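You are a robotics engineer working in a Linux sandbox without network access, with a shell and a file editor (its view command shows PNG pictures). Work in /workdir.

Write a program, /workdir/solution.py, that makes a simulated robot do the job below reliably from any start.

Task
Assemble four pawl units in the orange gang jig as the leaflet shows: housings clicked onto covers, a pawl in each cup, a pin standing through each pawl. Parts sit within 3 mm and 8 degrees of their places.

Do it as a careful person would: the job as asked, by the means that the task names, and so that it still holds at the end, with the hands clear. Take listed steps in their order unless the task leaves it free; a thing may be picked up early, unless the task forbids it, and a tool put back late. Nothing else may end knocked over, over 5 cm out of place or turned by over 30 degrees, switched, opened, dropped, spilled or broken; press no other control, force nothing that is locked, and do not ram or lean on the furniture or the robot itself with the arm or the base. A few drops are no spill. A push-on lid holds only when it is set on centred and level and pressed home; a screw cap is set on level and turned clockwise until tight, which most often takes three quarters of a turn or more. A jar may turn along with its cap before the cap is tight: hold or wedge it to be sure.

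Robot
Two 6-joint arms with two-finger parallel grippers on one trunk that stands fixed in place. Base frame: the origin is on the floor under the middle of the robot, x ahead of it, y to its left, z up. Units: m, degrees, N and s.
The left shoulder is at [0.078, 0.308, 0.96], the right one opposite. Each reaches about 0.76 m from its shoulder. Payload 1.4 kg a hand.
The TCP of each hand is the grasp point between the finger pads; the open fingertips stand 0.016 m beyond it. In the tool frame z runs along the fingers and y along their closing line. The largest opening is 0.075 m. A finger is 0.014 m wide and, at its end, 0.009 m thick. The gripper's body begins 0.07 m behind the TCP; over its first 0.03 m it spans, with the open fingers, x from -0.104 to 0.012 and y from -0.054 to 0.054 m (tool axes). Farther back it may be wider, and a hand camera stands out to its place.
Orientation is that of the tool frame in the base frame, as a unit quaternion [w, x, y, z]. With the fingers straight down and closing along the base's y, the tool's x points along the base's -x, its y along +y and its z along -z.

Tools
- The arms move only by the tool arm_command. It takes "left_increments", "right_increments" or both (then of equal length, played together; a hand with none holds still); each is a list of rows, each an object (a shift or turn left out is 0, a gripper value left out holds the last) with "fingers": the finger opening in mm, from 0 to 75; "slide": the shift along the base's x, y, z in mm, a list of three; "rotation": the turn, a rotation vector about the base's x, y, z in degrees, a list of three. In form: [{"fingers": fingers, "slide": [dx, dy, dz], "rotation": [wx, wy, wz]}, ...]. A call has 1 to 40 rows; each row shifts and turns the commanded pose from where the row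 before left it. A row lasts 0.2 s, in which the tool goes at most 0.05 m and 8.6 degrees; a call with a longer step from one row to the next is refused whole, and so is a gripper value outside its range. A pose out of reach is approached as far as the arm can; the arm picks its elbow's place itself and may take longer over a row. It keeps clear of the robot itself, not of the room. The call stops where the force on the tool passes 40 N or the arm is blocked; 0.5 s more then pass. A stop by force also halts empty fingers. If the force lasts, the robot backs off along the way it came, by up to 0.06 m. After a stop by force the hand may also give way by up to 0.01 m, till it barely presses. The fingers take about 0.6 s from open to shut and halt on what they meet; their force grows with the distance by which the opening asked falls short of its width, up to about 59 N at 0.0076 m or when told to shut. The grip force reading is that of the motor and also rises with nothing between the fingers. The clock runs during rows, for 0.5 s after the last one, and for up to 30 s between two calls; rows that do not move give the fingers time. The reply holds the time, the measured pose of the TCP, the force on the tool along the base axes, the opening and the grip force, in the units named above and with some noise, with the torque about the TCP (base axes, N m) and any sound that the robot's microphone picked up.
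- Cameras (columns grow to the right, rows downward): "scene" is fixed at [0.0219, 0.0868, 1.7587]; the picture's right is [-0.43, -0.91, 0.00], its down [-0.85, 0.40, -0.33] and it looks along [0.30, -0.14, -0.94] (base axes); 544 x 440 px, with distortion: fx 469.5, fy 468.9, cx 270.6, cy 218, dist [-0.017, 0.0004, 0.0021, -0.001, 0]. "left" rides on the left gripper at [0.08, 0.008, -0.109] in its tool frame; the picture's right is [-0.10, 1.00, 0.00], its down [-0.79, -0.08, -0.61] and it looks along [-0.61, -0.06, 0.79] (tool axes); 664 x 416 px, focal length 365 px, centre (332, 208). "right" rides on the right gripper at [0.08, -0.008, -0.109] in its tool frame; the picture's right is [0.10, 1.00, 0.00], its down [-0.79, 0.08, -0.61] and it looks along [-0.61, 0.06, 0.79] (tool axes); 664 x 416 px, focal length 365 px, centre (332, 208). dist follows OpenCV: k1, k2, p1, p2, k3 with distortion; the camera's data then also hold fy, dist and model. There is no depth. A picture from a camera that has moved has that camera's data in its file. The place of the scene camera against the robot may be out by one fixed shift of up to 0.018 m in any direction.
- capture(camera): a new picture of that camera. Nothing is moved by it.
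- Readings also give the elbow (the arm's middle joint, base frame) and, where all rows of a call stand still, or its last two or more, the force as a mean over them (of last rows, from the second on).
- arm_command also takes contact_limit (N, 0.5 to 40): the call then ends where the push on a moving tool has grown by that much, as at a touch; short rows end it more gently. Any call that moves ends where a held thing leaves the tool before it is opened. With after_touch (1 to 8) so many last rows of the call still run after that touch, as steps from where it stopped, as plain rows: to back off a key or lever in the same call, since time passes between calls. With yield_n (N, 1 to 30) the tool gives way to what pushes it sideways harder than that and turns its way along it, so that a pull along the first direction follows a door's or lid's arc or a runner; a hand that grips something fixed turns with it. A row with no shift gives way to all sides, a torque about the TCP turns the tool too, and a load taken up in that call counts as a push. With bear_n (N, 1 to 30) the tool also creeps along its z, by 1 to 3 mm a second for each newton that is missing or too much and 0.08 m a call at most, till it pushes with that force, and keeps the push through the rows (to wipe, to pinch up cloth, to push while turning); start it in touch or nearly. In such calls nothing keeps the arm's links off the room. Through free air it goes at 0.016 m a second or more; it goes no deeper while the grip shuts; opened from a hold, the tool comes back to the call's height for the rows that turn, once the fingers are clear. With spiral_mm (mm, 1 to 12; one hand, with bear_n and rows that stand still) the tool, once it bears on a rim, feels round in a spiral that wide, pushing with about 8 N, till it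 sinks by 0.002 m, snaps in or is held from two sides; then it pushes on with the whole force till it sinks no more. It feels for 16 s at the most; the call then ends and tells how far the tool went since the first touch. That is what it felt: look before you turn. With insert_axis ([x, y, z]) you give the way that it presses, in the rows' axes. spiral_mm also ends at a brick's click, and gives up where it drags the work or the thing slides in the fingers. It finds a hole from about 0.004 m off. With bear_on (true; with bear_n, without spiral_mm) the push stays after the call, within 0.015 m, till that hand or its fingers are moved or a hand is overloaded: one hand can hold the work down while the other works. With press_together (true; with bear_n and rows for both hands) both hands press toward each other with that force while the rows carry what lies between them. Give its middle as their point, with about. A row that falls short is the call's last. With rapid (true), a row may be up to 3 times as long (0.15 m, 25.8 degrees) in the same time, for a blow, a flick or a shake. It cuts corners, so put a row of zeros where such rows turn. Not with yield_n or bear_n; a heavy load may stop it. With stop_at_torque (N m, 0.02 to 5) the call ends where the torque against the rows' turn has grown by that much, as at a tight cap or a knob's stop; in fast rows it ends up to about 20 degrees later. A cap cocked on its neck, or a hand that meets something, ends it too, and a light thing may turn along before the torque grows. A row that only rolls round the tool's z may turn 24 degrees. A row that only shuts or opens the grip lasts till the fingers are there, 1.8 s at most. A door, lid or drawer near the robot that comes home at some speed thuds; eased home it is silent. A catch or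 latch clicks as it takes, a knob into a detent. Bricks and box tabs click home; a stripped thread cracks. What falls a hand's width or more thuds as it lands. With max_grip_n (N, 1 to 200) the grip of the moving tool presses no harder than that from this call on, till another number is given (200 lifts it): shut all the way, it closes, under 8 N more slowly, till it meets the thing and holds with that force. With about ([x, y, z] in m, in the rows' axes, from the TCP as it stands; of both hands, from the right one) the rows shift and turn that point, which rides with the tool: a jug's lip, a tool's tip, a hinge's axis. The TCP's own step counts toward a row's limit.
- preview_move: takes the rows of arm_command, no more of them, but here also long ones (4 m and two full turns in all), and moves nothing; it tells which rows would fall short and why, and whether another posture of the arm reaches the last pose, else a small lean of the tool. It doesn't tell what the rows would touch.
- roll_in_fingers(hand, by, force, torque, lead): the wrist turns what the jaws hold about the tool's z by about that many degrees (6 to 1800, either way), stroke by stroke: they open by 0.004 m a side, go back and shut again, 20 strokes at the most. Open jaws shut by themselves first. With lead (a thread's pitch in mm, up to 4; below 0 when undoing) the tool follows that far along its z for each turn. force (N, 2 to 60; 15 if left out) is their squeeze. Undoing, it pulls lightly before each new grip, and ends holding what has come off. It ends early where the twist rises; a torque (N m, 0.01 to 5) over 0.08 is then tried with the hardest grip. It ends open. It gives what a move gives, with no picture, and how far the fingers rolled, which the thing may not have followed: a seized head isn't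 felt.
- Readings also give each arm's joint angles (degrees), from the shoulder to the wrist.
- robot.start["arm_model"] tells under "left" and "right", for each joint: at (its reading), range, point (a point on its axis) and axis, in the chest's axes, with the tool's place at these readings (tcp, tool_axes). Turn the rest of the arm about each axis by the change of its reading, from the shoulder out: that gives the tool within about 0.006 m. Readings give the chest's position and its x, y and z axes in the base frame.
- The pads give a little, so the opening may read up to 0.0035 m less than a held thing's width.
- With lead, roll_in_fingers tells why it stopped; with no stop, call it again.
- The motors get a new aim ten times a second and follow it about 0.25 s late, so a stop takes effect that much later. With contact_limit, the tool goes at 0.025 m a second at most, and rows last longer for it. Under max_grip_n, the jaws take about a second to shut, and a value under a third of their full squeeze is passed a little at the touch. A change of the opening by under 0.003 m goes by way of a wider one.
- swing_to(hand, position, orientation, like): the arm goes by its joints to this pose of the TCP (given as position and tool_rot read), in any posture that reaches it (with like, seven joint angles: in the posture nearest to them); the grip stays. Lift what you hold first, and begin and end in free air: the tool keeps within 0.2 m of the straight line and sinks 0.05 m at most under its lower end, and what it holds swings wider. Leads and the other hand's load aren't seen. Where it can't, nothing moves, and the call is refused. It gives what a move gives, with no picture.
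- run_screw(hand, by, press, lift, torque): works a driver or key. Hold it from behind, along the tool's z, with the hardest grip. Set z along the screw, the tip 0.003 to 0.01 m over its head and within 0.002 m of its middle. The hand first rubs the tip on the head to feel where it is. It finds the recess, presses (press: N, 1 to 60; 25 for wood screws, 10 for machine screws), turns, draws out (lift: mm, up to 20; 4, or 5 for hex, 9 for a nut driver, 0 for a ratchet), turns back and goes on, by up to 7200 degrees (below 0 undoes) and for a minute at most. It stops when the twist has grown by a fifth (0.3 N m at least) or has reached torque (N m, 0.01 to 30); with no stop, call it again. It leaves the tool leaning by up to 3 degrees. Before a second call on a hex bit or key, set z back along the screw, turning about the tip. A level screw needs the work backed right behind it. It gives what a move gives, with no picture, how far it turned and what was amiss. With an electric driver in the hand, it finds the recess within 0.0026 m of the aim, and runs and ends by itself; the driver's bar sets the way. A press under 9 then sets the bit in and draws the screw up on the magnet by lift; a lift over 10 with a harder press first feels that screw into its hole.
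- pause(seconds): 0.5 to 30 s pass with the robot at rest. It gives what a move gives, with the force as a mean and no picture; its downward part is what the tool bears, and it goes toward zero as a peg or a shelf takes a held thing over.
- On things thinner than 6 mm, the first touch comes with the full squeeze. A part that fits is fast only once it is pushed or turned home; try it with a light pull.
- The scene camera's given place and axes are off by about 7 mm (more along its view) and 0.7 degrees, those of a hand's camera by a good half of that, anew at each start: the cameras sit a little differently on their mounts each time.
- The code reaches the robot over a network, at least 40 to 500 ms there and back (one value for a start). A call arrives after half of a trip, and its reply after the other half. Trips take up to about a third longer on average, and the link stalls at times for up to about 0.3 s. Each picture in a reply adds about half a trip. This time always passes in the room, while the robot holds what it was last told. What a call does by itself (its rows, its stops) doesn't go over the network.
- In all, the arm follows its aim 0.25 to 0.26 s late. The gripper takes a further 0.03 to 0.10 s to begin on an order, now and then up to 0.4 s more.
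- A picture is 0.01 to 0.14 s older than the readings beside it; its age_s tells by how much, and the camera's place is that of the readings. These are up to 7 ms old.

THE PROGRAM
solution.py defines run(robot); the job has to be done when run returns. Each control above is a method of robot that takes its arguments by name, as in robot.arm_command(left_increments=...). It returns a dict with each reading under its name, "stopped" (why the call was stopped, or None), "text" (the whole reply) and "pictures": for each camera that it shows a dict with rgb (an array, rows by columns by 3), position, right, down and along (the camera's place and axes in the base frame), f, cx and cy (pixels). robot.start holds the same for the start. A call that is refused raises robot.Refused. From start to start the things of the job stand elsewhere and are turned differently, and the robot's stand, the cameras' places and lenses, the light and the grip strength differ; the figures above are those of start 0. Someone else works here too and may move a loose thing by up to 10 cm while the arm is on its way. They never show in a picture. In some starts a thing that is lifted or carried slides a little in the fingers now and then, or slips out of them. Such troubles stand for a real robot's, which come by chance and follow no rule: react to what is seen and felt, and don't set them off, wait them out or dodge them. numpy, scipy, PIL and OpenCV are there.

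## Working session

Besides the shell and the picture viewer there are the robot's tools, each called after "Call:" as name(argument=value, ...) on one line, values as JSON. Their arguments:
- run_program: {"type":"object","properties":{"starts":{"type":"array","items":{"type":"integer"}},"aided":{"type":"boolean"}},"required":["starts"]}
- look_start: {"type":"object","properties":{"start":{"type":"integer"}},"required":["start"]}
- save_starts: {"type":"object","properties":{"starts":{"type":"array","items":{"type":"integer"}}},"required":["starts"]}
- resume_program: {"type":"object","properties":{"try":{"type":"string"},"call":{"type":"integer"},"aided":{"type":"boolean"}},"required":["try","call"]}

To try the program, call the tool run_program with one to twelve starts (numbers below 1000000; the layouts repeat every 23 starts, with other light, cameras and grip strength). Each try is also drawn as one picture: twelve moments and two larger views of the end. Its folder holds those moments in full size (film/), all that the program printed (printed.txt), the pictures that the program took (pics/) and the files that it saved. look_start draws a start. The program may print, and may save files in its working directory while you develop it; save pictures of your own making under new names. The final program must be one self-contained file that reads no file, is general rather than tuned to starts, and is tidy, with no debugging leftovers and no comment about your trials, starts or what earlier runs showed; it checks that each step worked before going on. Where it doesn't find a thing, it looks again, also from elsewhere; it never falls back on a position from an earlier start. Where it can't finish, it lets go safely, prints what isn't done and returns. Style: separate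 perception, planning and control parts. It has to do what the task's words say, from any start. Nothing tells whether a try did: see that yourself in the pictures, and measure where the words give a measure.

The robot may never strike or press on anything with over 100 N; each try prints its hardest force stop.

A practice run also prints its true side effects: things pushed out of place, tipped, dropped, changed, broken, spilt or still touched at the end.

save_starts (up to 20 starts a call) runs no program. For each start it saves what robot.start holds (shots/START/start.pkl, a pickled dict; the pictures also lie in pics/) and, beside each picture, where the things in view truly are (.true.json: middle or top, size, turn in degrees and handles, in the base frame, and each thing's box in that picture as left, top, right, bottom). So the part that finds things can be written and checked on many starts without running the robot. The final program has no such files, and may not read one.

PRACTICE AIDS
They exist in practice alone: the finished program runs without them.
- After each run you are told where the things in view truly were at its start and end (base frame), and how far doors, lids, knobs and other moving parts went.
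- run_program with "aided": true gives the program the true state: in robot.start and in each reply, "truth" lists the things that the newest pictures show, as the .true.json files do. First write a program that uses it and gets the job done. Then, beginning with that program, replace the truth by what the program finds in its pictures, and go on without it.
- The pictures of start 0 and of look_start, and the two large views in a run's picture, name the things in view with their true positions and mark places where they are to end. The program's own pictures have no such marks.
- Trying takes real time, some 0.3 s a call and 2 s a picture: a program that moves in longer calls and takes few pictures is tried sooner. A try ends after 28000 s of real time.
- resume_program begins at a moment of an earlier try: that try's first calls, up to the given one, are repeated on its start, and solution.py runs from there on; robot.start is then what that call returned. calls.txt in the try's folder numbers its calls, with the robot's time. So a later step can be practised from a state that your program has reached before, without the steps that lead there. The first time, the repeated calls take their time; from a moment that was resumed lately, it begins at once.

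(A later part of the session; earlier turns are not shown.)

```bash
cd /workdir && wc -l src/*.py && cat src/a_head.py src/b_shape.py src/c_models.py
```

```text
   123 src/a_head.py
   162 src/b_shape.py
   231 src/c_models.py
   479 src/d_track.py
   258 src/e_scene.py
   127 src/f_small.py
   443 src/g_plan.py
   162 src/h_arm.py
   122 src/i_job.py
   176 src/j_hands.py
   236 src/k_job.py
  2519 total
"""Assemble four pawl units in the orange gang jig.

The file has five parts: geometry, models, perception, planning and control.
Lengths are in millimetres. Poses are 4x4 matrices in the world frame, which is the robot's base
frame lifted to the table top. A twist is (shift, rotation vector) in the axes of its pose.
"""
import collections
import copy
import functools
import itertools

import cv2
import numpy as np
from scipy import ndimage
from scipy.sparse.csgraph import dijkstra
from scipy.spatial import ConvexHull
from scipy.spatial.transform import Rotation

DEG = np.pi / 180
AHEAD, LEFT, UP = np.eye(3)
SIDES = ("left", "right")


# ============================================================================
# Geometry
# ============================================================================

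def skew(v):
    return np.array([[0, -v[2], v[1]], [v[2], 0, -v[0]], [-v[1], v[0], 0]], float)


def unit(vectors):
    vectors = np.asarray(vectors, float)
    return vectors / np.maximum(np.linalg.norm(vectors, axis=-1, keepdims=True), 1e-12)


def turn(axis, angles):
    """Rotation matrices about a unit axis, for one angle in radians or for many."""
    k, angles = skew(axis), np.asarray(angles, float)[..., None, None]
    return np.eye(3) + np.sin(angles) * k + (1 - np.cos(angles)) * (k @ k)


def rot(vector):
    return turn(unit(vector), np.linalg.norm(vector))


def rotvec(frame):
    return Rotation.from_matrix(frame[..., :3, :3]).as_rotvec()


def orthogonal(matrix):
    u, _, vt = np.linalg.svd(matrix)
    return u @ vt


def angle_about(axis, u, v):
    """The turn about a unit axis that takes direction u to direction v."""
    return np.arctan2(np.cross(u, v) @ axis, np.sum(u * v, -1) - (u @ axis) * (v @ axis))


def pose(position=(0, 0, 0), rotation=np.eye(3)):
    result = np.zeros(np.broadcast_shapes(np.shape(position)[:-1], np.shape(rotation)[:-2]) + (4, 4))
    result[..., :3, :3], result[..., :3, 3], result[..., 3, 3] = rotation, position, 1
    return result


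def flat_pose(x, y, z, yaw=0.0):
    return pose((x, y, z), turn(UP, yaw * DEG))


def raised(frame, height):
    return pose(np.multiply.outer(height, UP)) @ frame


def inv(frame):
    back = np.swapaxes(frame[..., :3, :3], -1, -2)
    return pose(-(back @ frame[..., :3, 3:])[..., 0], back)


def apply(frame, points):
    """Carries points through one pose, or through each of many."""
    moved = np.asarray(points, float) @ np.swapaxes(frame[..., :3, :3], -1, -2)
    return moved + (frame[:3, 3] if frame.ndim == 2 else frame[..., None, :3, 3])


def from_twist(twist):
    return pose(twist[:3], rot(twist[3:]))


def to_twist(frame):
    return np.r_[frame[:3, 3], rotvec(frame)]


def adjoint(frame):
    """Carries a twist from the axes of `frame` into its parent's axes."""
    r = frame[:3, :3]
    return np.block([[r, skew(frame[:3, 3]) @ r], [np.zeros((3, 3)), r]])


def apart(first, second):
    """Distance in millimetres and angle in degrees between two poses."""
    twist = to_twist(inv(first) @ second)
    return np.linalg.norm(twist[:3]), np.linalg.norm(twist[3:]) / DEG


def yaw_of(frame):
    return np.arctan2(frame[1, 0] - frame[0, 1], frame[0, 0] + frame[1, 1]) / DEG


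def tilt_of(frame):
    return np.arccos(np.clip(frame[..., 2, 2], -1, 1)) / DEG


def spread(shift, angle):
    """Covariance of a twist from standard deviations in millimetres and degrees."""
    return np.diag(np.r_[np.broadcast_to(shift, 3), np.broadcast_to(angle, 3) * DEG] ** 2)


def grid(*axes):
    """All combinations of the given values, one to a row."""
    return np.array(list(itertools.product(*axes)), float)


# ============================================================================
# Models
# ============================================================================

def arc(x, y, radius, first, last, count):
    angles = np.linspace(first, last, count) * DEG
    return np.c_[x + radius * np.cos(angles), y + radius * np.sin(angles)]


def circle(x, y, radius, sides=24):
    return arc(x, y, radius, 0, 360, sides + 1)[:-1]


def box(x0, x1, y0, y1):
    return np.array([[x0, y0], [x1, y0], [x1, y1], [x0, y1]], float)


class Solid:
    """A counter-clockwise outline lofted from z0 to z1; a bore removes material instead.

    `rim` names the picture cue that marks its top edge, `side` the cue of its silhouette;
    `marked` limits both to so many of the outline's first sides.
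    """

    def __init__(self, outline, z0, z1, top=None, rim=None, side=None, bore=False, marked=None):
        top = outline if top is None else top
        self.low = np.c_[outline, np.full(len(outline), z0)]
        self.high = np.c_[top, np.broadcast_to(z1, len(top))]
        self.rim, self.side, self.bore, self.marked = rim, side, bore, marked

    def edges(self):
        """Yields (from, to, normal of one face, normal of the other, cue, is a rim)."""
        low, high = self.low, self.high
        low_next, high_next = np.roll(low, -1, 0), np.roll(high, -1, 0)
        faces = unit(np.cross(low_next + high_next - low - high, high + high_next - low - low_next))
        if self.bore:
            faces = -faces
        for i, face in enumerate(faces[:self.marked]):
            if self.rim or self.side:
                yield high[i], high_next[i], face, UP, self.rim or self.side, bool(self.rim)
            if self.side:
                yield low[i], low_next[i], face, -UP, self.side, False
                yield low[i], high[i], face, faces[i - 1], self.side, False

    def skin(self, spacing):
        """Points on the solid's side faces."""
        points = []
        for share in np.linspace(0, 1, int(np.ptp(np.r_[self.low, self.high][:, 2]) / spacing) + 2):
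            ring = self.low + share * (self.high - self.low)
            for start, end in zip(ring, np.roll(ring, -1, 0)):
                count = int(np.linalg.norm(end - start) / spacing) + 1
                points.append(np.linspace(start, end, count, endpoint=False))
        return np.vstack(points)


def thinned(points, spacing):
    return points[np.unique(np.round(points / spacing), axis=0, return_index=True)[1]]


class Shape:
    """A rigid model: a distance field for sight lines and clearance, and edges to find it by.

    Its silhouette doesn't show in front of a shape of the same `shade`.
    """

    def __init__(self, solids, voxel, spacing, shade=None):
        self.solids, self.voxel, self.spacing, self.shade = solids, voxel, spacing, shade
        self.corners = np.vstack([ring for s in solids if not s.bore for ring in (s.low, s.high)])
        self.low = self.corners.min(0) - 2 * voxel
        self.high = self.corners.max(0) + 2 * voxel
        self.middle = (self.low + self.high) / 2
        self.radius = np.linalg.norm(self.corners - self.middle, axis=1).max()
        self.skin = thinned(np.vstack([s.skin(2 * spacing) for s in solids if not s.bore]), 2 * spacing)
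        self.field = ndimage.distance_transform_edt(self._voxels() == 0, voxel).astype(np.float32)
        self._sample_edges()

    def _voxels(self):
        voxels = np.zeros(np.ceil((self.high - self.low) / self.voxel).astype(int)[::-1] + 1, np.uint8)
        for solid in self.solids:
            z0, z1 = solid.low[0, 2], solid.high[:, 2].min()
            for k, layer in enumerate(voxels):
                share = (self.low[2] + k * self.voxel - z0) / (z1 - z0)
                if -1e-6 <= share <= 1 + solid.bore * self.voxel / (z1 - z0):
                    outline = (solid.low + share * (solid.high - solid.low) - self.low)[:, :2]
                    cells = np.round(outline / self.voxel * 16).astype(np.int32)
                    cv2.fillPoly(layer, [cells], int(not solid.bore), shift=4)
        return voxels

    def _sample_edges(self):
        rows, cues = [], []
        for solid in self.solids:
            for start, end, first, second, cue, rim in solid.edges():
                length = np.linalg.norm(end - start)
                count = max(1, round(length / self.spacing))
                for share in (np.arange(count) + 0.5) / count:
                    rows.append(np.r_[start + share * (end - start), unit(end - start),
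                                      first, second, rim, length / count])
                    cues.append(cue)
        table = np.array(rows).reshape(-1, 14)
        beside = table[:, :3] + 1.6 * self.voxel * (table[:, 6:9] * (1, 1, 0) - 0.5 * UP)
        open_air = (table[:, 12] == 0) | (self.distance(beside) > 0)
        table, self.cues = table[open_air], np.array(cues)[open_air]
        self.points, self.tangents, self.first, self.second = np.split(table[:, :12], 4, axis=1)
        self.rim, self.length = table[:, 12] > 0, table[:, 13]

    def distance(self, points):
        """Distance of points from the shape, to about half a voxel; zero inside it."""
        cells = (points - self.low) / self.voxel
        near = np.clip(cells, 0, np.array(self.field.shape[::-1]) - 1)
        x, y, z = np.moveaxis((near + 0.5).astype(int), -1, 0)
        return np.hypot(self.field[z, y, x], np.linalg.norm(cells - near, axis=-1) * self.voxel)

    def bounds(self):
        return self.low, self.high

    def lumps(self):
        """The corners of each solid."""
        return [np.r_[solid.low, solid.high] for solid in self.solids if not solid.bore]

    def meets(self, eye, directions, far):
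        """The distances at which rays from `eye` meet the shape; `far` where they don't before that."""
        with np.errstate(divide="ignore", invalid="ignore"):
            a, b = ((corner - eye) / directions for corner in self.bounds())
        reach = np.maximum(np.minimum(a, b).max(1), 0)
        leave = np.minimum(np.maximum(a, b).min(1), far)
        rays, distances = np.nonzero(leave > reach)[0], far.copy()
        while len(rays):
            steps = np.minimum(reach[rays] + np.arange(6)[:, None] * self.voxel, leave[rays])
            free = self.distance(eye + steps[..., None] * directions[rays])
            distances[rays] = np.where(free == 0, steps, far[rays]).min(0)
            reach[rays] = steps[-1] + np.maximum(free[-1] - self.voxel, self.voxel)
            rays = rays[(free > 0).all(0) & (reach[rays] < leave[rays])]
        return distances


class Jaws(Shape):
    """The hand in its tool frame. It is modelled at one opening and stretched to any other."""

    GAP = 6.0
    stretch = 0.0

    def opened(self, width):
        jaws = copy.copy(self)
        jaws.stretch = (width - self.GAP) / 2
        jaws.points, jaws.skin = jaws.stretched(self.points), jaws.stretched(self.skin)
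        jaws.radius = self.radius + jaws.stretch
        return jaws

    def stretched(self, points):
        return points + np.sign(points) * LEFT * self.stretch

    def lumps(self):
        return [self.stretched(corners) for corners in super().lumps()]

    def distance(self, points):
        side = points[..., 1:2]
        return super().distance(points - np.sign(side) * np.minimum(np.abs(side), self.stretch) * LEFT)

    def bounds(self):
        return self.low - self.stretch * LEFT, self.high + self.stretch * LEFT


# The jig and the parts share their axes when assembled: x runs to the far, wavy edge, and the
# origin of a cover or housing lies on its post's axis, level with its lowest point.
PARTS = ("cover", "housing", "pawl", "pin")
PLATE = 15.9
STATIONS = ((52, -50), (52, 50), (-52, -50), (-52, 50))
SLOTS = (-66, -22, 22, 66)
RACK_FLOOR = 8
BOLT = (14, 82)
CUP = (-25.45, 16.97)
BODY_RADIUS = 29.03
LUGS = ((39.9, 32.0), (34.7, 32.0), (30.5, -32.0), (11.87, -32.0), (-23.4, -21.88))
WAVE = np.c_[[33.3, 35.8, 37.5, 38.9, 39.9, 40.6, 40.6, 40.3, 40.3, 40.9, 41.7, 43.1, 44.3, 44.0],
             [-29, -25.5, -21.4, -16.3, -10.2, -3.1, 4.1, 10.2, 16.3, 19.4, 21.9, 24.4, 27, 29]]
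PAWL_FLANK = np.array([(8.9, 1.5), (7.5, 2.4), (4.2, 4.2), (1.6, 5.7), (-1.8, 5.9), (-4.3, 7.55),
                       (-5.73, 7.5), (-5.0, 3.4), (-5.7, 1.75)])
PAWL_CORNERS = ((9.57, 0, 0), (-5.73, 7.5, 0), (-5.73, -7.5, 0))
PAWL_PLATE, PAWL_HEIGHT = 3.16, 9.52
PIN_LENGTH = 25.0
# The bench top (near right corner, far left corner) from the pin rack that is bolted to it.
BENCH = ((-300, -350), (410, 750))
# Where each part rests: covers and housings above the table, pawls and pins above the housing's origin.
SEATS = {"cover": PLATE + 1.5, "housing": PLATE + 20.8, "pawl": 9.3, "pin": 3.8}

# A way to hold a part: the tool's pose in the part's axes as the fingers begin to close and once they
# have squared it up, the width between the pads, and a point of the part that they centre.
Grasp = collections.namedtuple("Grasp", "pose settled width pinch cost")

# Sections of a finger as it shows in pictures: z, back, front, and the inner and outer face beyond half the opening.
FINGER = ((-60, -80, 6.45, 5.1, 25), (-52.9, -72.1, 6.45, 5.1, 25),
          (-10.2, -27.9, 5.9, 0.54, 7.54), (16, -6.3, 6, 0, 2.7))


def finger_solids(sections, opening):
    for sign in (1, -1):
        rings = [box(back, front, *sorted(sign * (opening / 2 + np.array(faces))))
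                 for _, back, front, *faces in sections]
        for k in range(len(rings) - 1):
            yield Solid(rings[k], sections[k][0], sections[k + 1][0], rings[k + 1],
                        side="finger" if k else None)


def hand_shape():
    palm = Solid(box(-104, 12, -29, 29), -75, -57)
    return Jaws([*finger_solids(FINGER, Jaws.GAP), palm], 0.8, 1.5, "dark")


def jig_shape():
    solids = [Solid(box(-101.85, 101.85, -99.9, 99.9), 0, PLATE - 0.7, rim="orange")]
    upright = functools.partial(Solid, z0=PLATE - 0.7, side="on orange")
    solids += [upright(circle(x, y, 3.8, 16), z1=PLATE + 0.8) for x, y in grid((-94, 94), (-92, 92))]
    for x, y in STATIONS:
        solids += [
            upright(circle(x, y, 12.8), z1=PLATE + 14),
            upright(box(x + 13.3, x + 20.75, y - 11.7, y + 11.7), z1=PLATE + 13.4),
            upright(circle(x - 27.67, y + 18.44, 3.08, 12), z1=PLATE + 19.7, rim="white"),
            Solid(circle(x, y, 8.58), PLATE + 14, PLATE + 29.6, side="any"),
            Solid(circle(x, y, 8.58), PLATE + 29.6, PLATE + 34.8, circle(x, y, 5.3), rim="white")]
        for guide in ((x + 21.17, y + 32.2), (x + 21.17, y - 32.2)):
            solids += [
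                upright(circle(*guide, 2.41, 12), z1=PLATE + 22.4),
                Solid(circle(*guide, 2.41, 12), PLATE + 22.4, PLATE + 27.9, circle(*guide, 0.5, 12),
                      side="any")]
    return Shape(solids, 0.9, 1.5)


def bolted_strip():
    bolts = [Solid(circle(BOLT[0], y, 4, 16), 7.2, 8.6, side="dark") for y in (-BOLT[1], BOLT[1])]
    return [Solid(box(-19.87, 19.87, -87.93, 87.93), 0, 7.2, rim="blue"), *bolts]


def strip_shape():
    solids = bolted_strip() + [Solid(box(-19.3, 19.3, -87.3, 87.3), 7, 8)]
    for y in SLOTS:
        solids += [Solid(circle(0, y, 4.5, 16), 8, 16, side="any"), Solid(circle(0, y, 1.2, 8), 16, 20)]
    return Shape(solids, 0.5, 1.5)


def rack_shape():
    solids = bolted_strip() + [Solid(box(-8, 8, -80, 80), 7.2, 16.8, rim="any")]
    solids += [Solid(circle(0, y, 2.25, 12), RACK_FLOOR, 16.8, rim="blue", bore=True) for y in SLOTS]
    return Shape(solids, 0.5, 1.5)


def leaflet_shape():
    """The stand, with the origin in the middle of its front foot."""
    foot = Solid(np.roll(box(0, 30, -210, 210), 2, 0), 0, 1, rim="white", marked=3)
    return Shape([Solid(box(8, 193, -202, 202), 0, 267, box(92, 101, -202, 202)), foot], 4, 8)


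def lug_solids(places, z0, z1, around=(0, 0), side=None):
    for x, y in places:
        outward = unit((0, y) if x > 0 else np.subtract((x, y), around))
        heading = np.arctan2(outward[1], outward[0]) / DEG
        end = arc(x, y, 2.3, heading - 90, heading + 90, 7)
        yield Solid(np.vstack([end[0] - 3.2 * outward, end, end[-1] - 3.2 * outward]), z0, z1, rim="white", side=side)
        yield Solid(circle(x, y, 0.86, 6), z0, z1, rim="white", bore=True)


def shell_solids(z0, z1, lip_z0, lip_heights):
    """The plate that cover and housing share, and its wavy edge."""
    heights = np.interp(WAVE[:, 1], np.linspace(-29, 29, 5), lip_heights)
    yield Solid(np.vstack([arc(0, 0, BODY_RADIUS - 1, 90, 270, 25), WAVE * (1, 0.965) - (1.5, 0)]), z0, z1)
    yield Solid(np.vstack([WAVE, WAVE[::-1] - (2, 0)]), lip_z0, np.r_[heights, heights[::-1]],
                rim="white", marked=len(WAVE) - 1)


def wall_outline(left_end, right_end):
    outer, inner = (np.vstack([[(left_end, r)], arc(0, 0, r, 90, 270, 25), [(right_end, -r)]])
                    for r in (BODY_RADIUS, BODY_RADIUS - 1.5))
    return np.vstack([outer, inner[::-1]])


def cover_shape():
    return Shape([*shell_solids(11.5, 13.7, 13.5, (15.6, 16.7, 17.0, 16.6, 17.8)),
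                  Solid(wall_outline(44, 33), 11.5, 18.4, rim="white", marked=26),
                  *lug_solids((*LUGS, (-20.07, 25.07)), 15.3, 18.3),
                  Solid(circle(0, 0, 9.65), 11, 13.7, rim="white", bore=True)], 0.5, 1.2, "pale")


def housing_shape():
    return Shape([*shell_solids(0, 7.5, 0, (8.9, 8.2, 8.0, 8.25, 7.4)),
                  Solid(wall_outline(25, 25), 0, 7.95, rim="white", marked=26),
                  *lug_solids(LUGS, 0, 2.95),
                  *lug_solids(((-21.84, 30.37), (-37.4, 23.88), (-36.75, 9.05)), 7.4, 14.35, CUP, "neutral"),
                  Solid(circle(0, 0, 11.22), 7, 34.35, rim="white"),
                  Solid(circle(*CUP, 12.25), 6.5, 15.3, rim="white", side="neutral"),
                  Solid(circle(0, 0, 9.77), 0, 34.35, rim="white", bore=True),
                  Solid(circle(*CUP, 10.81), 9.3, 15.3, rim="white", bore=True),
                  Solid(circle(*CUP, 1.5, 12), 0, 9.3, rim="white", bore=True)], 0.5, 1.2, "pale")


def pawl_shape():
    """The pawl stands on its flat side, with the broad lobe along x."""
    outline = np.vstack([[(9.57, 0)], PAWL_FLANK, [(-5.93, 0)], PAWL_FLANK[::-1] * (1, -1)])
    return Shape([Solid(outline, 0, PAWL_PLATE, side="grey"),
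                  Solid(circle(0, 0, 3.8, 20), PAWL_PLATE, PAWL_HEIGHT, side="grey")], 0.25, 0.7, "dark")


def pin_shape():
    shank = circle(0, 0, 1.48, 12)
    return Shape([Solid(circle(0, 0, 0.6, 12), 0, 2.5, shank, side="pale"),
                  Solid(shank, 2.5, PIN_LENGTH - 2, side="pale"),
                  Solid(circle(0, 0, 2.46, 16), PIN_LENGTH - 2, PIN_LENGTH, side="pale")], 0.25, 0.8, "pale")


SHAPES = {"hand": hand_shape, "jig": jig_shape, "strip": strip_shape, "rack": rack_shape,
          "leaflet": leaflet_shape, "cover": cover_shape, "housing": housing_shape,
          "pawl": pawl_shape, "pin": pin_shape}


@functools.cache
def shape_of(kind):
    return SHAPES[kind]()


class Chain:
    """The nominal kinematics of one arm: a slewing joint, three pitch joints, yaw and roll."""

    def __init__(self, start, side):
        model = start["arm_model"][side]
        used = np.linalg.norm(model["axis"], axis=1) > 0.5
        chest = pose(1000 * np.array(start["chest position"]), orthogonal(np.transpose(start["chest axes"])))
        self.home = np.array(model["at"])[used] * DEG
        self.limits = np.array(model["range"])[used].T * DEG
        self.points = apply(chest, 1000 * np.array(model["point"])[used])
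        self.axes = unit(np.array(model["axis"])[used] @ chest[:3, :3].T)
        self.tool = chest @ pose(1000 * np.array(model["tcp"]), orthogonal(np.transpose(model["tool_axes"])))
        self.wrist = self.points[4] + self.axes[4] * ((self.points[5] - self.points[4]) @ self.axes[4])

    def motions(self, joints):
        """How each link has moved from its home pose, for one posture or for many."""
        motion, result = np.eye(4), []
        for axis, point, angle in zip(self.axes, self.points, np.moveaxis(joints - self.home, -1, 0)):
            rotation = turn(axis, angle)
            motion = motion @ pose(point - rotation @ point, rotation)
            result.append(motion)
        return result

    def forward(self, joints):
        return self.motions(joints)[-1] @ self.tool

    def screws(self, joints):
        """A point on each joint's axis, and the axis."""
        motions = self.motions(joints)
        return (np.array([apply(m, point) for m, point in zip(motions, self.points)]),
                np.array([m[:3, :3] @ axis for m, axis in zip(motions, self.axes)]))

    def inverse(self, tool):
        """The posture for one tool pose or for many; not a number where it is out of reach."""
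        slew, pitch, _, _, yaw, roll = self.axes
        base, shoulder, elbow, hand = self.points[:4]
        motion = tool @ inv(self.tool)
        q1 = angle_about(slew, self.wrist - base, motion[..., :3, :3] @ self.wrist + motion[..., :3, 3] - base)
        back = turn(slew, -q1)
        motion = pose(base - back @ base, back) @ motion
        rotation = motion[..., :3, :3]
        pointing = rotation @ roll
        q5 = (np.arcsin(np.clip(pointing @ pitch, -1, 1)) - np.arcsin(roll @ pitch)) \
            * np.sign(np.cross(yaw, roll) @ pitch)
        total = angle_about(pitch, turn(yaw, q5) @ roll, pointing)
        rest = turn(yaw, -q5) @ turn(pitch, -total) @ rotation
        q6 = angle_about(roll, yaw, rest @ yaw)
        reach = rotation @ self.wrist + motion[..., :3, 3] - turn(pitch, total) @ (self.wrist - hand) - shoulder
        upper, fore = elbow - shoulder, hand - elbow
        cosine = (np.sum(reach ** 2, -1) - upper @ upper - fore @ fore) \
            / (2 * np.linalg.norm(upper) * np.linalg.norm(fore))
        q3 = np.arccos(np.where(np.abs(cosine) <= 1, cosine, np.nan)) - angle_about(pitch, upper, fore)
        q2 = angle_about(pitch, upper + turn(pitch, q3) @ fore, reach)
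        joints = self.home + np.stack([q1, q2, q3, total - q2 - q3, q5, q6], -1)
        return (joints + np.pi) % (2 * np.pi) - np.pi

    def posture(self, tool):
        """The posture for one tool pose, with the model's rounding errors worked out."""
        return self.inverse(tool @ inv(self.forward(self.inverse(tool))) @ tool)

    def slack(self, joints):
        """Degrees from the nearest joint limit or the stretched elbow; negative if unreachable."""
        gaps = np.minimum(joints - self.limits[0], self.limits[1] - joints) / DEG
        gaps[..., 2] = (gaps[..., 2] - 8) / 2
        return np.nan_to_num(gaps.min(-1), nan=-90)

    def loads(self, joints):
        """The torque that the links' weight puts on each joint, roughly, in newton metres."""
        points, axes = self.screws(joints)
        masses = ((1, (points[1] + points[2]) / 2, 1.2), (2, (points[2] + points[3]) / 2, 1.0),
                  (3, points[4], 0.45), (4, points[5], 0.4),
                  (5, apply(self.forward(joints), (-40, 0, -90)), 0.7))
        return sum((np.arange(6) <= link) * (np.cross(centre - points, -0.00981 * mass * UP) * axes).sum(1)
                   for link, centre, mass in masses)
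```

```bash
cd /workdir && cat src/g_plan.py
```

```text
# ============================================================================
# Planning
# ============================================================================

FINGERTIP = 17.3
# The room that a finger takes up, as boxes (low corner, high corner) with y counted from its inner face.
FINGER_BOXES = (((-7, 0, 5.3), (7, 9, FINGERTIP)), ((-32.5, 0, -12.7), (8, 10.2, 5.3)), ((-74, 0, -60), (8, 26, -12.7)))
# The hand behind its fingers as rounded boxes (low corner, high corner, radius): palm, wrist, camera.
BULK = (((-104, -54, -100), (12, 54, -60), 3), ((-75, -25, -235), (-15, 25, -100), 30),
        ((20, -10, -122), (87, 10, -118), 26))
ROBOT_STAND = (190, 145)
DOWNWARD = np.diag([-1.0, 1, -1])
YAWS = turn(UP, np.arange(0, 360, 30) * DEG)
# Leans at which a part may be let go, and their costs. Up to 60 degrees a pawl falls onto its flat side.
LEANS = {0: 0, 12: 0.4, 24: 1.5, 34: 3, 44: 5, 52: 5, 59: 7, 100: 12, 115: 12, 180: 20}

Move = collections.namedtuple("Move", "side grasp goal direct")
Shove = collections.namedtuple("Shove", "side start end edge")


def hand_rotations(yaws, tilts):
    """Tool axes with level pads; a positive tilt points the fingers away from the camera."""
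    return turn(UP, np.multiply(yaws, DEG)) @ turn(LEFT, np.multiply(tilts, -DEG)) @ DOWNWARD


def box_distance(points, low, high):
    return np.linalg.norm(points - np.clip(points, low, high), axis=-1)


def finger_distance(points, width):
    """Distance of points in the tool's axes from the fingers."""
    folded = np.where(LEFT, np.abs(points) - width / 2, points)
    return np.min([box_distance(folded, low, high) for low, high in FINGER_BOXES], axis=0)


def hand_distance(points, width):
    boxes = [box_distance(points, low, high) - radius for low, high, radius in BULK]
    return np.min([finger_distance(points, width), *boxes], axis=0)


def hand_corners(width):
    """The hand's outermost points, each with a radius."""
    finger = np.vstack([grid(*zip(low, high), [0]) for low, high in FINGER_BOXES]) + (0, width / 2, 0, 0)
    table = np.vstack([finger, finger * (1, -1, 1, 1), *(grid(*zip(low, high), [r]) for low, high, r in BULK)])
    return table[:, :3], table[:, 3]


class Obstacles:
    """The bench, the wall on its right, the robot's own stand and the bodies that stand on the bench."""

    def __init__(self, scene, ignore=()):
        self.bodies = [body for body in scene.standing() if body not in ignore]
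        self.margins = [10 * (body.kind == "leaflet") for body in self.bodies]
        self.unseen_leaflet, self.wall = not scene.one("leaflet"), scene.bench()[0, 1] + 25

    def distance(self, points):
        """Distance of points from the nearest body or the stand."""
        nearest = np.linalg.norm(np.maximum(points[..., ::2] - ROBOT_STAND, 0), axis=-1)
        for body, margin in zip(self.bodies, self.margins):
            nearest = np.minimum(nearest, body.shape.distance(apply(inv(body.pose), points)) - margin)
        return nearest

    def clearance(self, tools, width, load=None):
        """How far the hand stays from everything at each pose, with the points of a load if given."""
        corners, radii = hand_corners(width)
        if load is not None:
            corners, radii = np.r_[corners, load], np.r_[radii, np.zeros(len(load))]
        corners = apply(tools, corners)
        distances = np.min([self.distance(corners), corners[..., 2], corners[..., 1] - self.wall], axis=0)
        if self.unseen_leaflet:
            distances = np.minimum(distances, np.maximum(550 - corners[..., 0], corners[..., 2] - 290))
        nearest = (distances - radii).min(1)
        for body, margin in zip(self.bodies, self.margins):
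            close = (body.shape.distance(apply(inv(body.pose), corners)) - radii).min(1) < 45
            if close.any():
                points = apply(inv(tools[close]) @ body.pose, body.shape.skin).astype(np.float32)
                nearest[close] = np.minimum(nearest[close], hand_distance(points, width).min(1) - margin)
        return nearest


def grasp_family(kind, width, line, yaws, tilts, depths, shifts, purchase):
    """Grasps that pinch a part along a line of contact.

    For each way of holding the hand and each depth of the fingertips beyond the line's middle, it
    keeps the sideways shift that covers the most of the line without touching the rest of the part.
    """
    line, skin = np.linspace(*line, 15), shape_of(kind).skin
    for yaw, tilt, depth in grid(yaws, tilts, depths):
        rotation = hand_rotations(yaw, tilt)
        poses = pose(line[7], rotation) @ pose(grid(shifts, [0], [depth - FINGERTIP]))
        points = apply(inv(poses), skin[np.linalg.norm(skin - line[7], axis=1) < width / 2 + 40])
        free = np.min([finger_distance(points, width + more).min(1) for more in (1.2, 6, 12)], axis=0) > 0.5
        x, _, z = np.moveaxis(apply(inv(poses), line), -1, 0)
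        inset = np.min([FINGERTIP - z, FINGER_BOXES[0][1][0] - np.abs(x)], axis=0)
        covered = free * ramp(inset, 0, 2).mean(1) * np.linalg.norm(line[-1] - line[0])
        best = np.argmax(covered - 0.01 * np.abs(shifts))
        if covered[best] > 0.35 * purchase:
            yield Grasp(poses[best], poses[best], width, line[7], 3 * max(0, 1 - covered[best] / purchase))


def corner_grasps(corner):
    """Grasps that pinch a corner of the pawl's plate flatwise, just clear of the hub."""
    for swing, shift, flip, roll in grid((-28, -14, 0, 14, 28), (-3.5, 0, 3.5), (1, -1), (0, 12, 24, 34)):
        outward = turn(UP, swing * DEG) @ unit(corner)
        purchase, sideways = corner @ outward - 4.8, np.cross(outward, UP)
        pinch = corner - purchase / 2 * outward + PAWL_PLATE / 2 * UP
        tool = pose((FINGERTIP - purchase / 2) * outward + shift * sideways,
                    np.c_[flip * sideways, flip * UP, -outward])
        yield Grasp(pose(pinch, turn(sideways, -roll * DEG)) @ tool, pose(pinch) @ tool, PAWL_PLATE, pinch,
                    2 * (4.8 - purchase) + abs(shift) / 4 + (roll / 28) ** 2)


def rim_grasps(corner, shifts):
    """Grasps that take an overturned pawl across its plate, from a corner to the opposite edge."""
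    middle, heading = 1.85 * unit(corner), angle_about(UP, LEFT, corner) / DEG
    return grasp_family("pawl", 15.4, (middle, middle + PAWL_PLATE * UP), (heading, heading + 180),
                        np.arange(132, 229, 8), (3, 4.5), shifts, 3)


@functools.cache
def grasps_of(kind):
    """All grasps of a kind of part, as one Grasp of arrays."""
    around, tilts, shifts = np.arange(0, 360, 15), np.arange(-32, 49, 8), np.arange(-8, 8.1, 1)
    if kind == "cover":
        rows = [*grasp_family(kind, 2 * BODY_RADIUS, ((0, 0, 12), (1, 0, 18)), (0, 180), tilts, (4, 6), shifts, 5.5),
                *(grasp._replace(cost=grasp.cost + 3) for grasp in grasp_family(
                    kind, 69.7, ((5.8, 0, 12), (5.8, 0, 17)), (90, 270), tilts, (5,), shifts, 4))]
    elif kind == "housing":
        rows = grasp_family(kind, 22.44, ((0, 0, 21), (0, 0, 34)), around, tilts, (3, 6), shifts, 11)
    elif kind == "pawl":
        rows = list(grasp_family(kind, 7.6, ((0, 0, 3.4), (0, 0, PAWL_HEIGHT)), around, np.arange(-56, 57, 8),
                                 (-0.3, 0.8, 1.8), shifts, 3.5))
        for corner in np.array(PAWL_CORNERS):
            rows += [*corner_grasps(corner), *rim_grasps(corner, shifts)]
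    else:
        rows = grasp_family(kind, 4.92, ((0, 0, PIN_LENGTH - 2), (0, 0, PIN_LENGTH)), around, (-8, 0, 8, 16),
                            (4.5,), shifts, 2)
    return Grasp(*map(np.array, zip(*rows)))


def approach_width(width):
    return min(75, width + (8 if width < 10 else 16))


def release_width(width):
    return min(75, width + (3.6 if width < 4 else 6 if width < 10 else 9))


def reach_costs(rig, tools):
    """What it costs to work at tool poses; infinite where the arm cannot, or cannot lift from there."""
    costs = np.full(tools.shape[:-2], np.inf)
    upright = (tools[..., 2, 2] < -0.6) & (rig.outward * tools[..., 1, 3] > -200)
    slack = np.minimum(*(rig.chain.slack(rig.rough_postures(raised(tools[upright], lift))) for lift in (0, 60)))
    lean = np.arccos(np.clip(-tools[upright][:, 2, 2], -1, 1)) / DEG
    costs[upright] = np.where(slack > 2.5, (lean / 28) ** 2 + (np.maximum(11 - slack, 0) / 5) ** 2, np.inf)
    return costs


def shun_costs(side, tools, shunned):
    """The cost of tool poses that are like earlier ones, given as (side, pose), from which nothing came."""
    costs = np.zeros(len(tools))
    for other, tool in shunned:
        offsets = inv(tool) @ tools
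        costs += 2.5 * (other == side) * (np.linalg.norm(offsets[:, :3, 3], axis=1) < 15) \
            * (np.linalg.norm(rotvec(offsets), axis=1) < 12 * DEG)
    return costs


class Router:
    """Finds the cheapest way to bring a part to one of some goals, at once or by way of a set-down."""

    SET_DOWN = 4.0

    def __init__(self, scene, part, start, goals, goal_costs, stages=(), shunned=()):
        self.rigs, self.obstacles = scene.rigs, Obstacles(scene, [part])
        self.grasps = grasps_of(part.kind)
        self.count, self.goal_costs = len(self.grasps.pose), np.reshape(goal_costs, (-1, 1))
        self.places = np.array([start, *goals, *stages])
        self.goals, self.stages = slice(1, 1 + len(goals)), slice(1 + len(goals), None)
        self.costs = np.full((len(self.places), len(SIDES) * self.count), np.inf)
        self.checked = np.zeros((len(self.places), self.count), bool)
        self.own = np.tile(self.grasps.cost, len(SIDES))
        tools = start @ self.grasps.pose
        self.costs[0] = np.hstack([reach_costs(self.rigs[side], tools) + shun_costs(side, tools, shunned)
                                   for side in SIDES])
        self._estimate(self.goals)

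    def _estimate(self, rows):
        tools = self.places[rows, None] @ self.grasps.settled
        self.costs[rows] = np.hstack([reach_costs(self.rigs[side], tools) for side in SIDES])

    def _check(self, place, ranking):
        """Adds the cost of tight clearance to the likeliest grasps at a place that are still unchecked."""
        ranking = np.where(self.checked[place], np.inf, ranking.reshape(len(SIDES), -1).min(0))
        batch = np.argsort(ranking)[:12]
        for width in set(self.grasps.width[batch]):
            chosen = batch[np.isfinite(ranking[batch]) & (self.grasps.width[batch] == width)]
            if len(chosen):
                tools = self.places[place] @ (self.grasps.settled if place else self.grasps.pose)[chosen]
                opened = approach_width(width) if place == 0 else release_width(width)
                room = np.min([self.obstacles.clearance(raised(tools, lift), opening) for lift, opening
                               in ((0, width), (0, opened), (8, opened), (22, opened))], axis=0)
                self.costs[place].reshape(len(SIDES), -1)[:, chosen] += \
                    np.where(room > 0.3, 3 * np.exp(-np.maximum(room, 0) / 1.5), np.inf)
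                self.checked[place, chosen] = True

    def _legs(self, staged):
        """The cheapest route by the present estimates: its cost, and its legs as (from, to, option)."""
        picking, placing = self.costs[0] + self.own, self.costs[self.goals] + self.goal_costs
        goal, option = np.unravel_index(np.argmin(picking + placing), placing.shape)
        best = picking[option] + placing[goal, option], [(0, 1 + goal, option)]
        if staged:
            there, onward = picking + self.costs[self.stages], self.costs[self.stages] + self.own + placing.min(0)
            distances = np.linalg.norm(self.places[self.stages, None, :3, 3] - self.places[:2, :3, 3], axis=2)
            totals = there.min(1) + np.minimum(onward.min(1), 50 + distances[:, 1] / 20) + distances.sum(1) / 400
            stage = np.argmin(totals)
            if totals[stage] + self.SET_DOWN < best[0]:
                place, option = self.stages.start + stage, onward[stage].argmin()
                legs = [(0, place, there[stage].argmin()), (place, 1 + placing[:, option].argmin(), option)]
                best = totals[stage] + self.SET_DOWN, legs[:1 + (onward[stage].min() < 50)]
        return best

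    def _search(self, staged):
        for _ in range(400):
            cost, legs = self._legs(staged)
            unchecked = [(place, start, end) for start, end, option in legs for place in (start, end)
                         if not self.checked[place, option % self.count]]
            if not np.isfinite(cost) or not unchecked:
                return cost, legs
            place, start, end = unchecked[0]
            self._check(place, self.costs[start] + self.costs[end] + self.own)
        return np.inf, []

    def first_move(self):
        """The route's first move, which is `direct` if it ends on a goal; None if there is no way."""
        cost, legs = self._search(False)
        if cost > self.SET_DOWN + 2 and len(self.places) > self.stages.start:
            self._estimate(self.stages)
            cost, legs = self._search(True)
        if not np.isfinite(cost):
            return None
        _, end, option = legs[0]
        side, grasp = divmod(option, self.count)
        return Move(SIDES[side], Grasp(*(field[grasp] for field in self.grasps)), self.places[end], end < self.goals.stop)


def free_spots(scene, part, count):
    """Bare places on the bench, spread evenly."""
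    (near, right), (_, left) = scene.bench()
    spots = grid(np.arange(near + 65, 620, 12), np.arange(right + 150, left - 150, 12), [9])
    room = Obstacles(scene, [part]).distance(spots) - part.shape.radius
    merit, chosen = np.where(room > 6, np.minimum(room, 45), 0), []
    while merit.any() and len(chosen) < count:
        chosen.append(spots[np.argmax(merit - spots[:, 0] / 30 - 1e3 * (merit == 0))] * (1, 1, 0))
        merit[np.linalg.norm(spots[:, :2] - chosen[-1][:2], axis=1) < 55] = 0
    return np.reshape(chosen, (-1, 3))


def resting_poses(part, spots, rotations):
    """The part turned in each way, with its middle over each spot and its lowest point on the table."""
    frames = pose(rotation=rotations)
    middles = apply(frames, part.shape.middle[None])[:, 0]
    middles[:, 2] = apply(frames, part.shape.corners)[..., 2].min(1)
    return pose(spots[:, None] - middles, rotations).reshape(-1, 4, 4)


def spare_places(scene, part):
    """Where a part can be left upright for a while: a pin in the rack, the others on the bare table."""
    if part.kind != "pin":
        return resting_poses(part, free_spots(scene, part, 14), YAWS)
    feet = apply(scene.one("rack").pose, grid([0], SLOTS, [RACK_FLOOR]))
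    feet = feet[Obstacles(scene, [part]).distance(feet + (PIN_LENGTH - 2) * UP) > 4]
    return pose(feet[:, None], YAWS).reshape(-1, 4, 4)


def leaning_places(scene, part, near, tops, most):
    """Poses and their costs in which a part can be let go over the bare table near a point.

    They lean by up to `most` degrees, such that one of the part's own directions `tops` comes toward upright.
    """
    spots = free_spots(scene, part, 14)
    spots = spots[np.argsort(np.linalg.norm(spots - near, axis=1) + spots[:, 0])[:4]]
    leans, drops = [lean for lean in LEANS if lean <= most], np.array([0, 2.5])
    rotations = YAWS[:, None, None] @ [turn(unit(np.cross(top, UP)), np.multiply(leans, DEG)) for top in tops]
    places = raised(resting_poses(part, spots, rotations.reshape(-1, 3, 3))[:, None], drops).reshape(-1, 4, 4)
    return places, np.resize(np.add.outer([LEANS[lean] for lean in leans], 1.5 * drops), len(places))


def plan_move(scene, part, goals, goal_costs, shunned):
    """The next move toward a goal. A tipped part, other than a pin, is first stood up on the bare table."""
    tilt = tilt_of(part.pose)
    if tilt < 12 or part.kind == "pin":
        return Router(scene, part, part.pose, goals, goal_costs, spare_places(scene, part), shunned).first_move()
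    tops = [part.pose[2, :3]] if tilt < 150 else [LEFT, -LEFT]
    places, costs = leaning_places(scene, part, part.middle, tops, tilt + 8 if part.small else 12)
    move = Router(scene, part, part.pose, places, costs, (), shunned).first_move()
    return move and move._replace(direct=False)


def plan_shove(scene, pawl, shunned, swerves=(-18, 0, 18), depth=3.2):
    """A stroke of the shut fingers that meets a pawl `depth` under its top; None if there is no room for one.

    With no swerve it runs toward the flat side, onto which it tips a lying pawl. The hand leans
    into the stroke, so that the hub can rise behind the fingers' leading edge.
    """
    corners, obstacles = apply(pawl.pose, pawl.shape.corners), Obstacles(scene, [pawl])
    top = corners[corners[:, 2] > corners[:, 2].max() - 1].mean(0)
    heading = np.arctan2(-pawl.pose[1, 2], -pawl.pose[0, 2]) / DEG
    options = []
    for swerve, lean, face in grid(swerves, (16, 22, 28), (90, 180, 270)):
        way, upright = turn(UP, (heading + swerve) * DEG) @ AHEAD, hand_rotations(heading + swerve + face, 0)
        edge = way @ upright * FINGER_BOXES[0][1] + FINGERTIP * UP
        stroke = top - depth * UP + np.outer(np.linspace(-9, 15, 5), way)
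        tools = pose(stroke, turn(np.cross(UP, way), lean * DEG) @ upright) @ pose(-edge)
        landing = (top + np.outer((7, 12, 17), way)) * (1, 1, 0) + (corners[:, 2].min() + 6) * UP
        if obstacles.distance(landing).min() > 4:
            for side, rig in scene.rigs.items():
                cost = reach_costs(rig, tools).max() + shun_costs(side, tools[:1], shunned)[0]
                options.append((cost + abs(swerve) / 20 + (28 - lean) / 5, side, tools, edge))
    for cost, side, tools, edge in sorted(options, key=lambda option: option[0]):
        if np.isfinite(cost) and obstacles.clearance(np.r_[tools, raised(tools[::4], 20)], 0).min() > 1:
            return Shove(side, tools[0], tools[-1], edge)
    return None


def tool_for(rig, place):
    """The tool pose at which the hand has its load at a place, or at each of many."""
    return place @ inv(rig.held.pose) @ rig.hand.pose


def load_pose(rig):
    return rig.camera() @ rig.held.pose


def foot_of(rig):
    """The origin of what the hand holds, in the tool's axes."""
    return (inv(rig.hand.pose) @ rig.held.pose)[:3, 3]


def stroke_after(place):
    """How the open fingers go sideways to lay a pawl flat that they have let go in a steep pose."""
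    return -16 * unit(place[:3, 2] * (1, 1, 0)) * (40 < tilt_of(place) < 80)


def plan_release(scene, rig, places, costs):
    """The number of the cheapest place at which the hand can leave its load as it lies; None if there is none."""
    tools, obstacles = tool_for(rig, places), Obstacles(scene)
    costs = costs + reach_costs(rig, tools)
    for index in np.argsort(costs)[:min(150, np.isfinite(costs).sum())]:
        way = pose([np.zeros(3), *(stroke_after(places[index]) + np.outer((0, 8, 22), UP))]) @ tools[index]
        if obstacles.clearance(way, release_width(rig.grasp.width - 0.8)).min() > 0:
            return index
    return None


def plan_set_down(scene, rig, wanted):
    """Where the hand can leave its load for a while: at the wanted place or else a spare one; None if nowhere."""
    def choices():
        if wanted is not None:
            yield wanted[None], 0
        here, places = rig.tool()[:3, 3], spare_places(scene, rig.held)
        yield places, np.linalg.norm(places[:, :3, 3] - here, axis=1) / 100
        yield leaning_places(scene, rig.held, here, [-tool_for(rig, np.eye(4))[:3, 2]], 180)

    for places, costs in choices():
        index = plan_release(scene, rig, places, costs)
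        if index is not None:
            return places[index]
    return None


def way_points(rig, tool):
    """Poses over a tool pose, some of them drawn back toward the arm's shoulder."""
    back = unit((rig.chain.points[0] - tool[:3, 3]) * (1, 1, 0))
    retreats, heights = grid((0, 40, 110), (90, 115, 150, 200)).T
    return rig.within_limits(pose(np.outer(retreats, back)) @ raised(tool, np.maximum(heights - tool[2, 3], 0)))


def plan_transit(scene, rig, goal):
    """Tool poses by way of which the hand gets to a goal, lifting as little as is safe; None if there are none."""
    obstacles, start = Obstacles(scene), rig.tool()
    load = apply(inv(rig.hand.pose) @ rig.held.pose, thinned(rig.held.shape.skin, 8)) if rig.held else None
    ends = obstacles.clearance(np.array([start, goal]), rig.width, load)

    def are_clear(tools):
        distances = np.linalg.norm(tools[:, None, :3, 3] - [start[:3, 3], goal[:3, 3]], axis=2)
        return obstacles.clearance(tools, rig.width, load) >= np.minimum(12, (ends - 1 + 0.15 * distances).min(1))

    @functools.cache
    def is_open(first, second):
        return are_clear(rig.rough_tools(np.linspace(postures[first], postures[second], 13))).all()

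    vias = np.array([*way_points(rig, start), *way_points(rig, goal), pose((330, 180 * rig.outward, 240), DOWNWARD)])
    vias = vias[rig.chain.slack(rig.rough_postures(vias)) > 1]
    tools = np.array([start, goal, *vias[are_clear(vias)]])
    postures, steps, low = rig.rough_postures(tools), tools[:, None, :3, 3] - tools[:, :3, 3], tools[:, 2, 3] < 82
    lengths = 30 + np.linalg.norm(steps, axis=2) + 50 * np.linalg.norm(postures[:, None] - postures, axis=2)
    lengths[(low[:, None] | low) & (np.linalg.norm(steps[..., :2], axis=2) > 42)] = np.inf
    while rig.chain.slack(postures[1]) > 1:
        previous, route = dijkstra(lengths, indices=0, return_predecessors=True)[1], [1]
        if previous[1] < 0:
            break
        while route[0]:
            route.insert(0, previous[route[0]])
        blocked = next((leg for leg in zip(route, route[1:]) if not is_open(*leg)), None)
        if blocked is None:
            return tools[route[1:]]
        lengths[blocked] = np.inf
    return None


def parking_pose(scene, rig):
    """A high pose on the arm's own side."""
    return pose((270, np.clip(450 * rig.outward, *(scene.bench()[:, 1] + (125, -100))), 240), DOWNWARD)


def plan_view(scene, rig, target, distance, yaw=0, tilt=0, avoid=()):
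    """The cost and the tool pose of a view of a point, as near as may be to a wanted yaw and tilt.

    The point shows just above the fingertips. Directions near those in `avoid` cost more.
    """
    options = grid(np.arange(-150, 151, 15), np.arange(-30, 41, 10), distance * np.array([1, 1.15, 1.35, 1.7]))
    rotations = hand_rotations(options[:, 0], options[:, 1])
    camera = inv(rig.hand.pose)
    sight = rotations @ camera[:3, :3] @ unit((0, -0.29, 1))
    tools = pose(target - options[:, 2:] * sight - rotations @ camera[:3, 3], rotations)
    slack = rig.chain.slack(rig.rough_postures(tools))
    costs = ((options[:, 0] - yaw) / 40) ** 2 + ((options[:, 1] - tilt) / 20) ** 2 \
        + 6 * (options[:, 2] / distance - 1) + (np.maximum(10 - slack, 0) / 5) ** 2
    for direction in avoid:
        costs += 6 * ramp(sight @ direction, np.cos(28 * DEG), 1)
    costs[slack < 3] = np.inf
    obstacles = Obstacles(scene)
    for batch in np.array_split(np.argsort(costs)[:np.isfinite(costs).sum()], 30):
        if len(batch):
            rays = target - np.linspace(25, 120, 20)[:, None] * sight[batch, None]
            room = np.min([obstacles.clearance(tools[batch], width) for width in (rig.width, 40, 75)], axis=0)
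            good = (room > 14) & (obstacles.distance(rays).min(1) > 4)
            if good.any():
                return costs[batch[good][0]], tools[batch[good][0]]
    return np.inf, None
```

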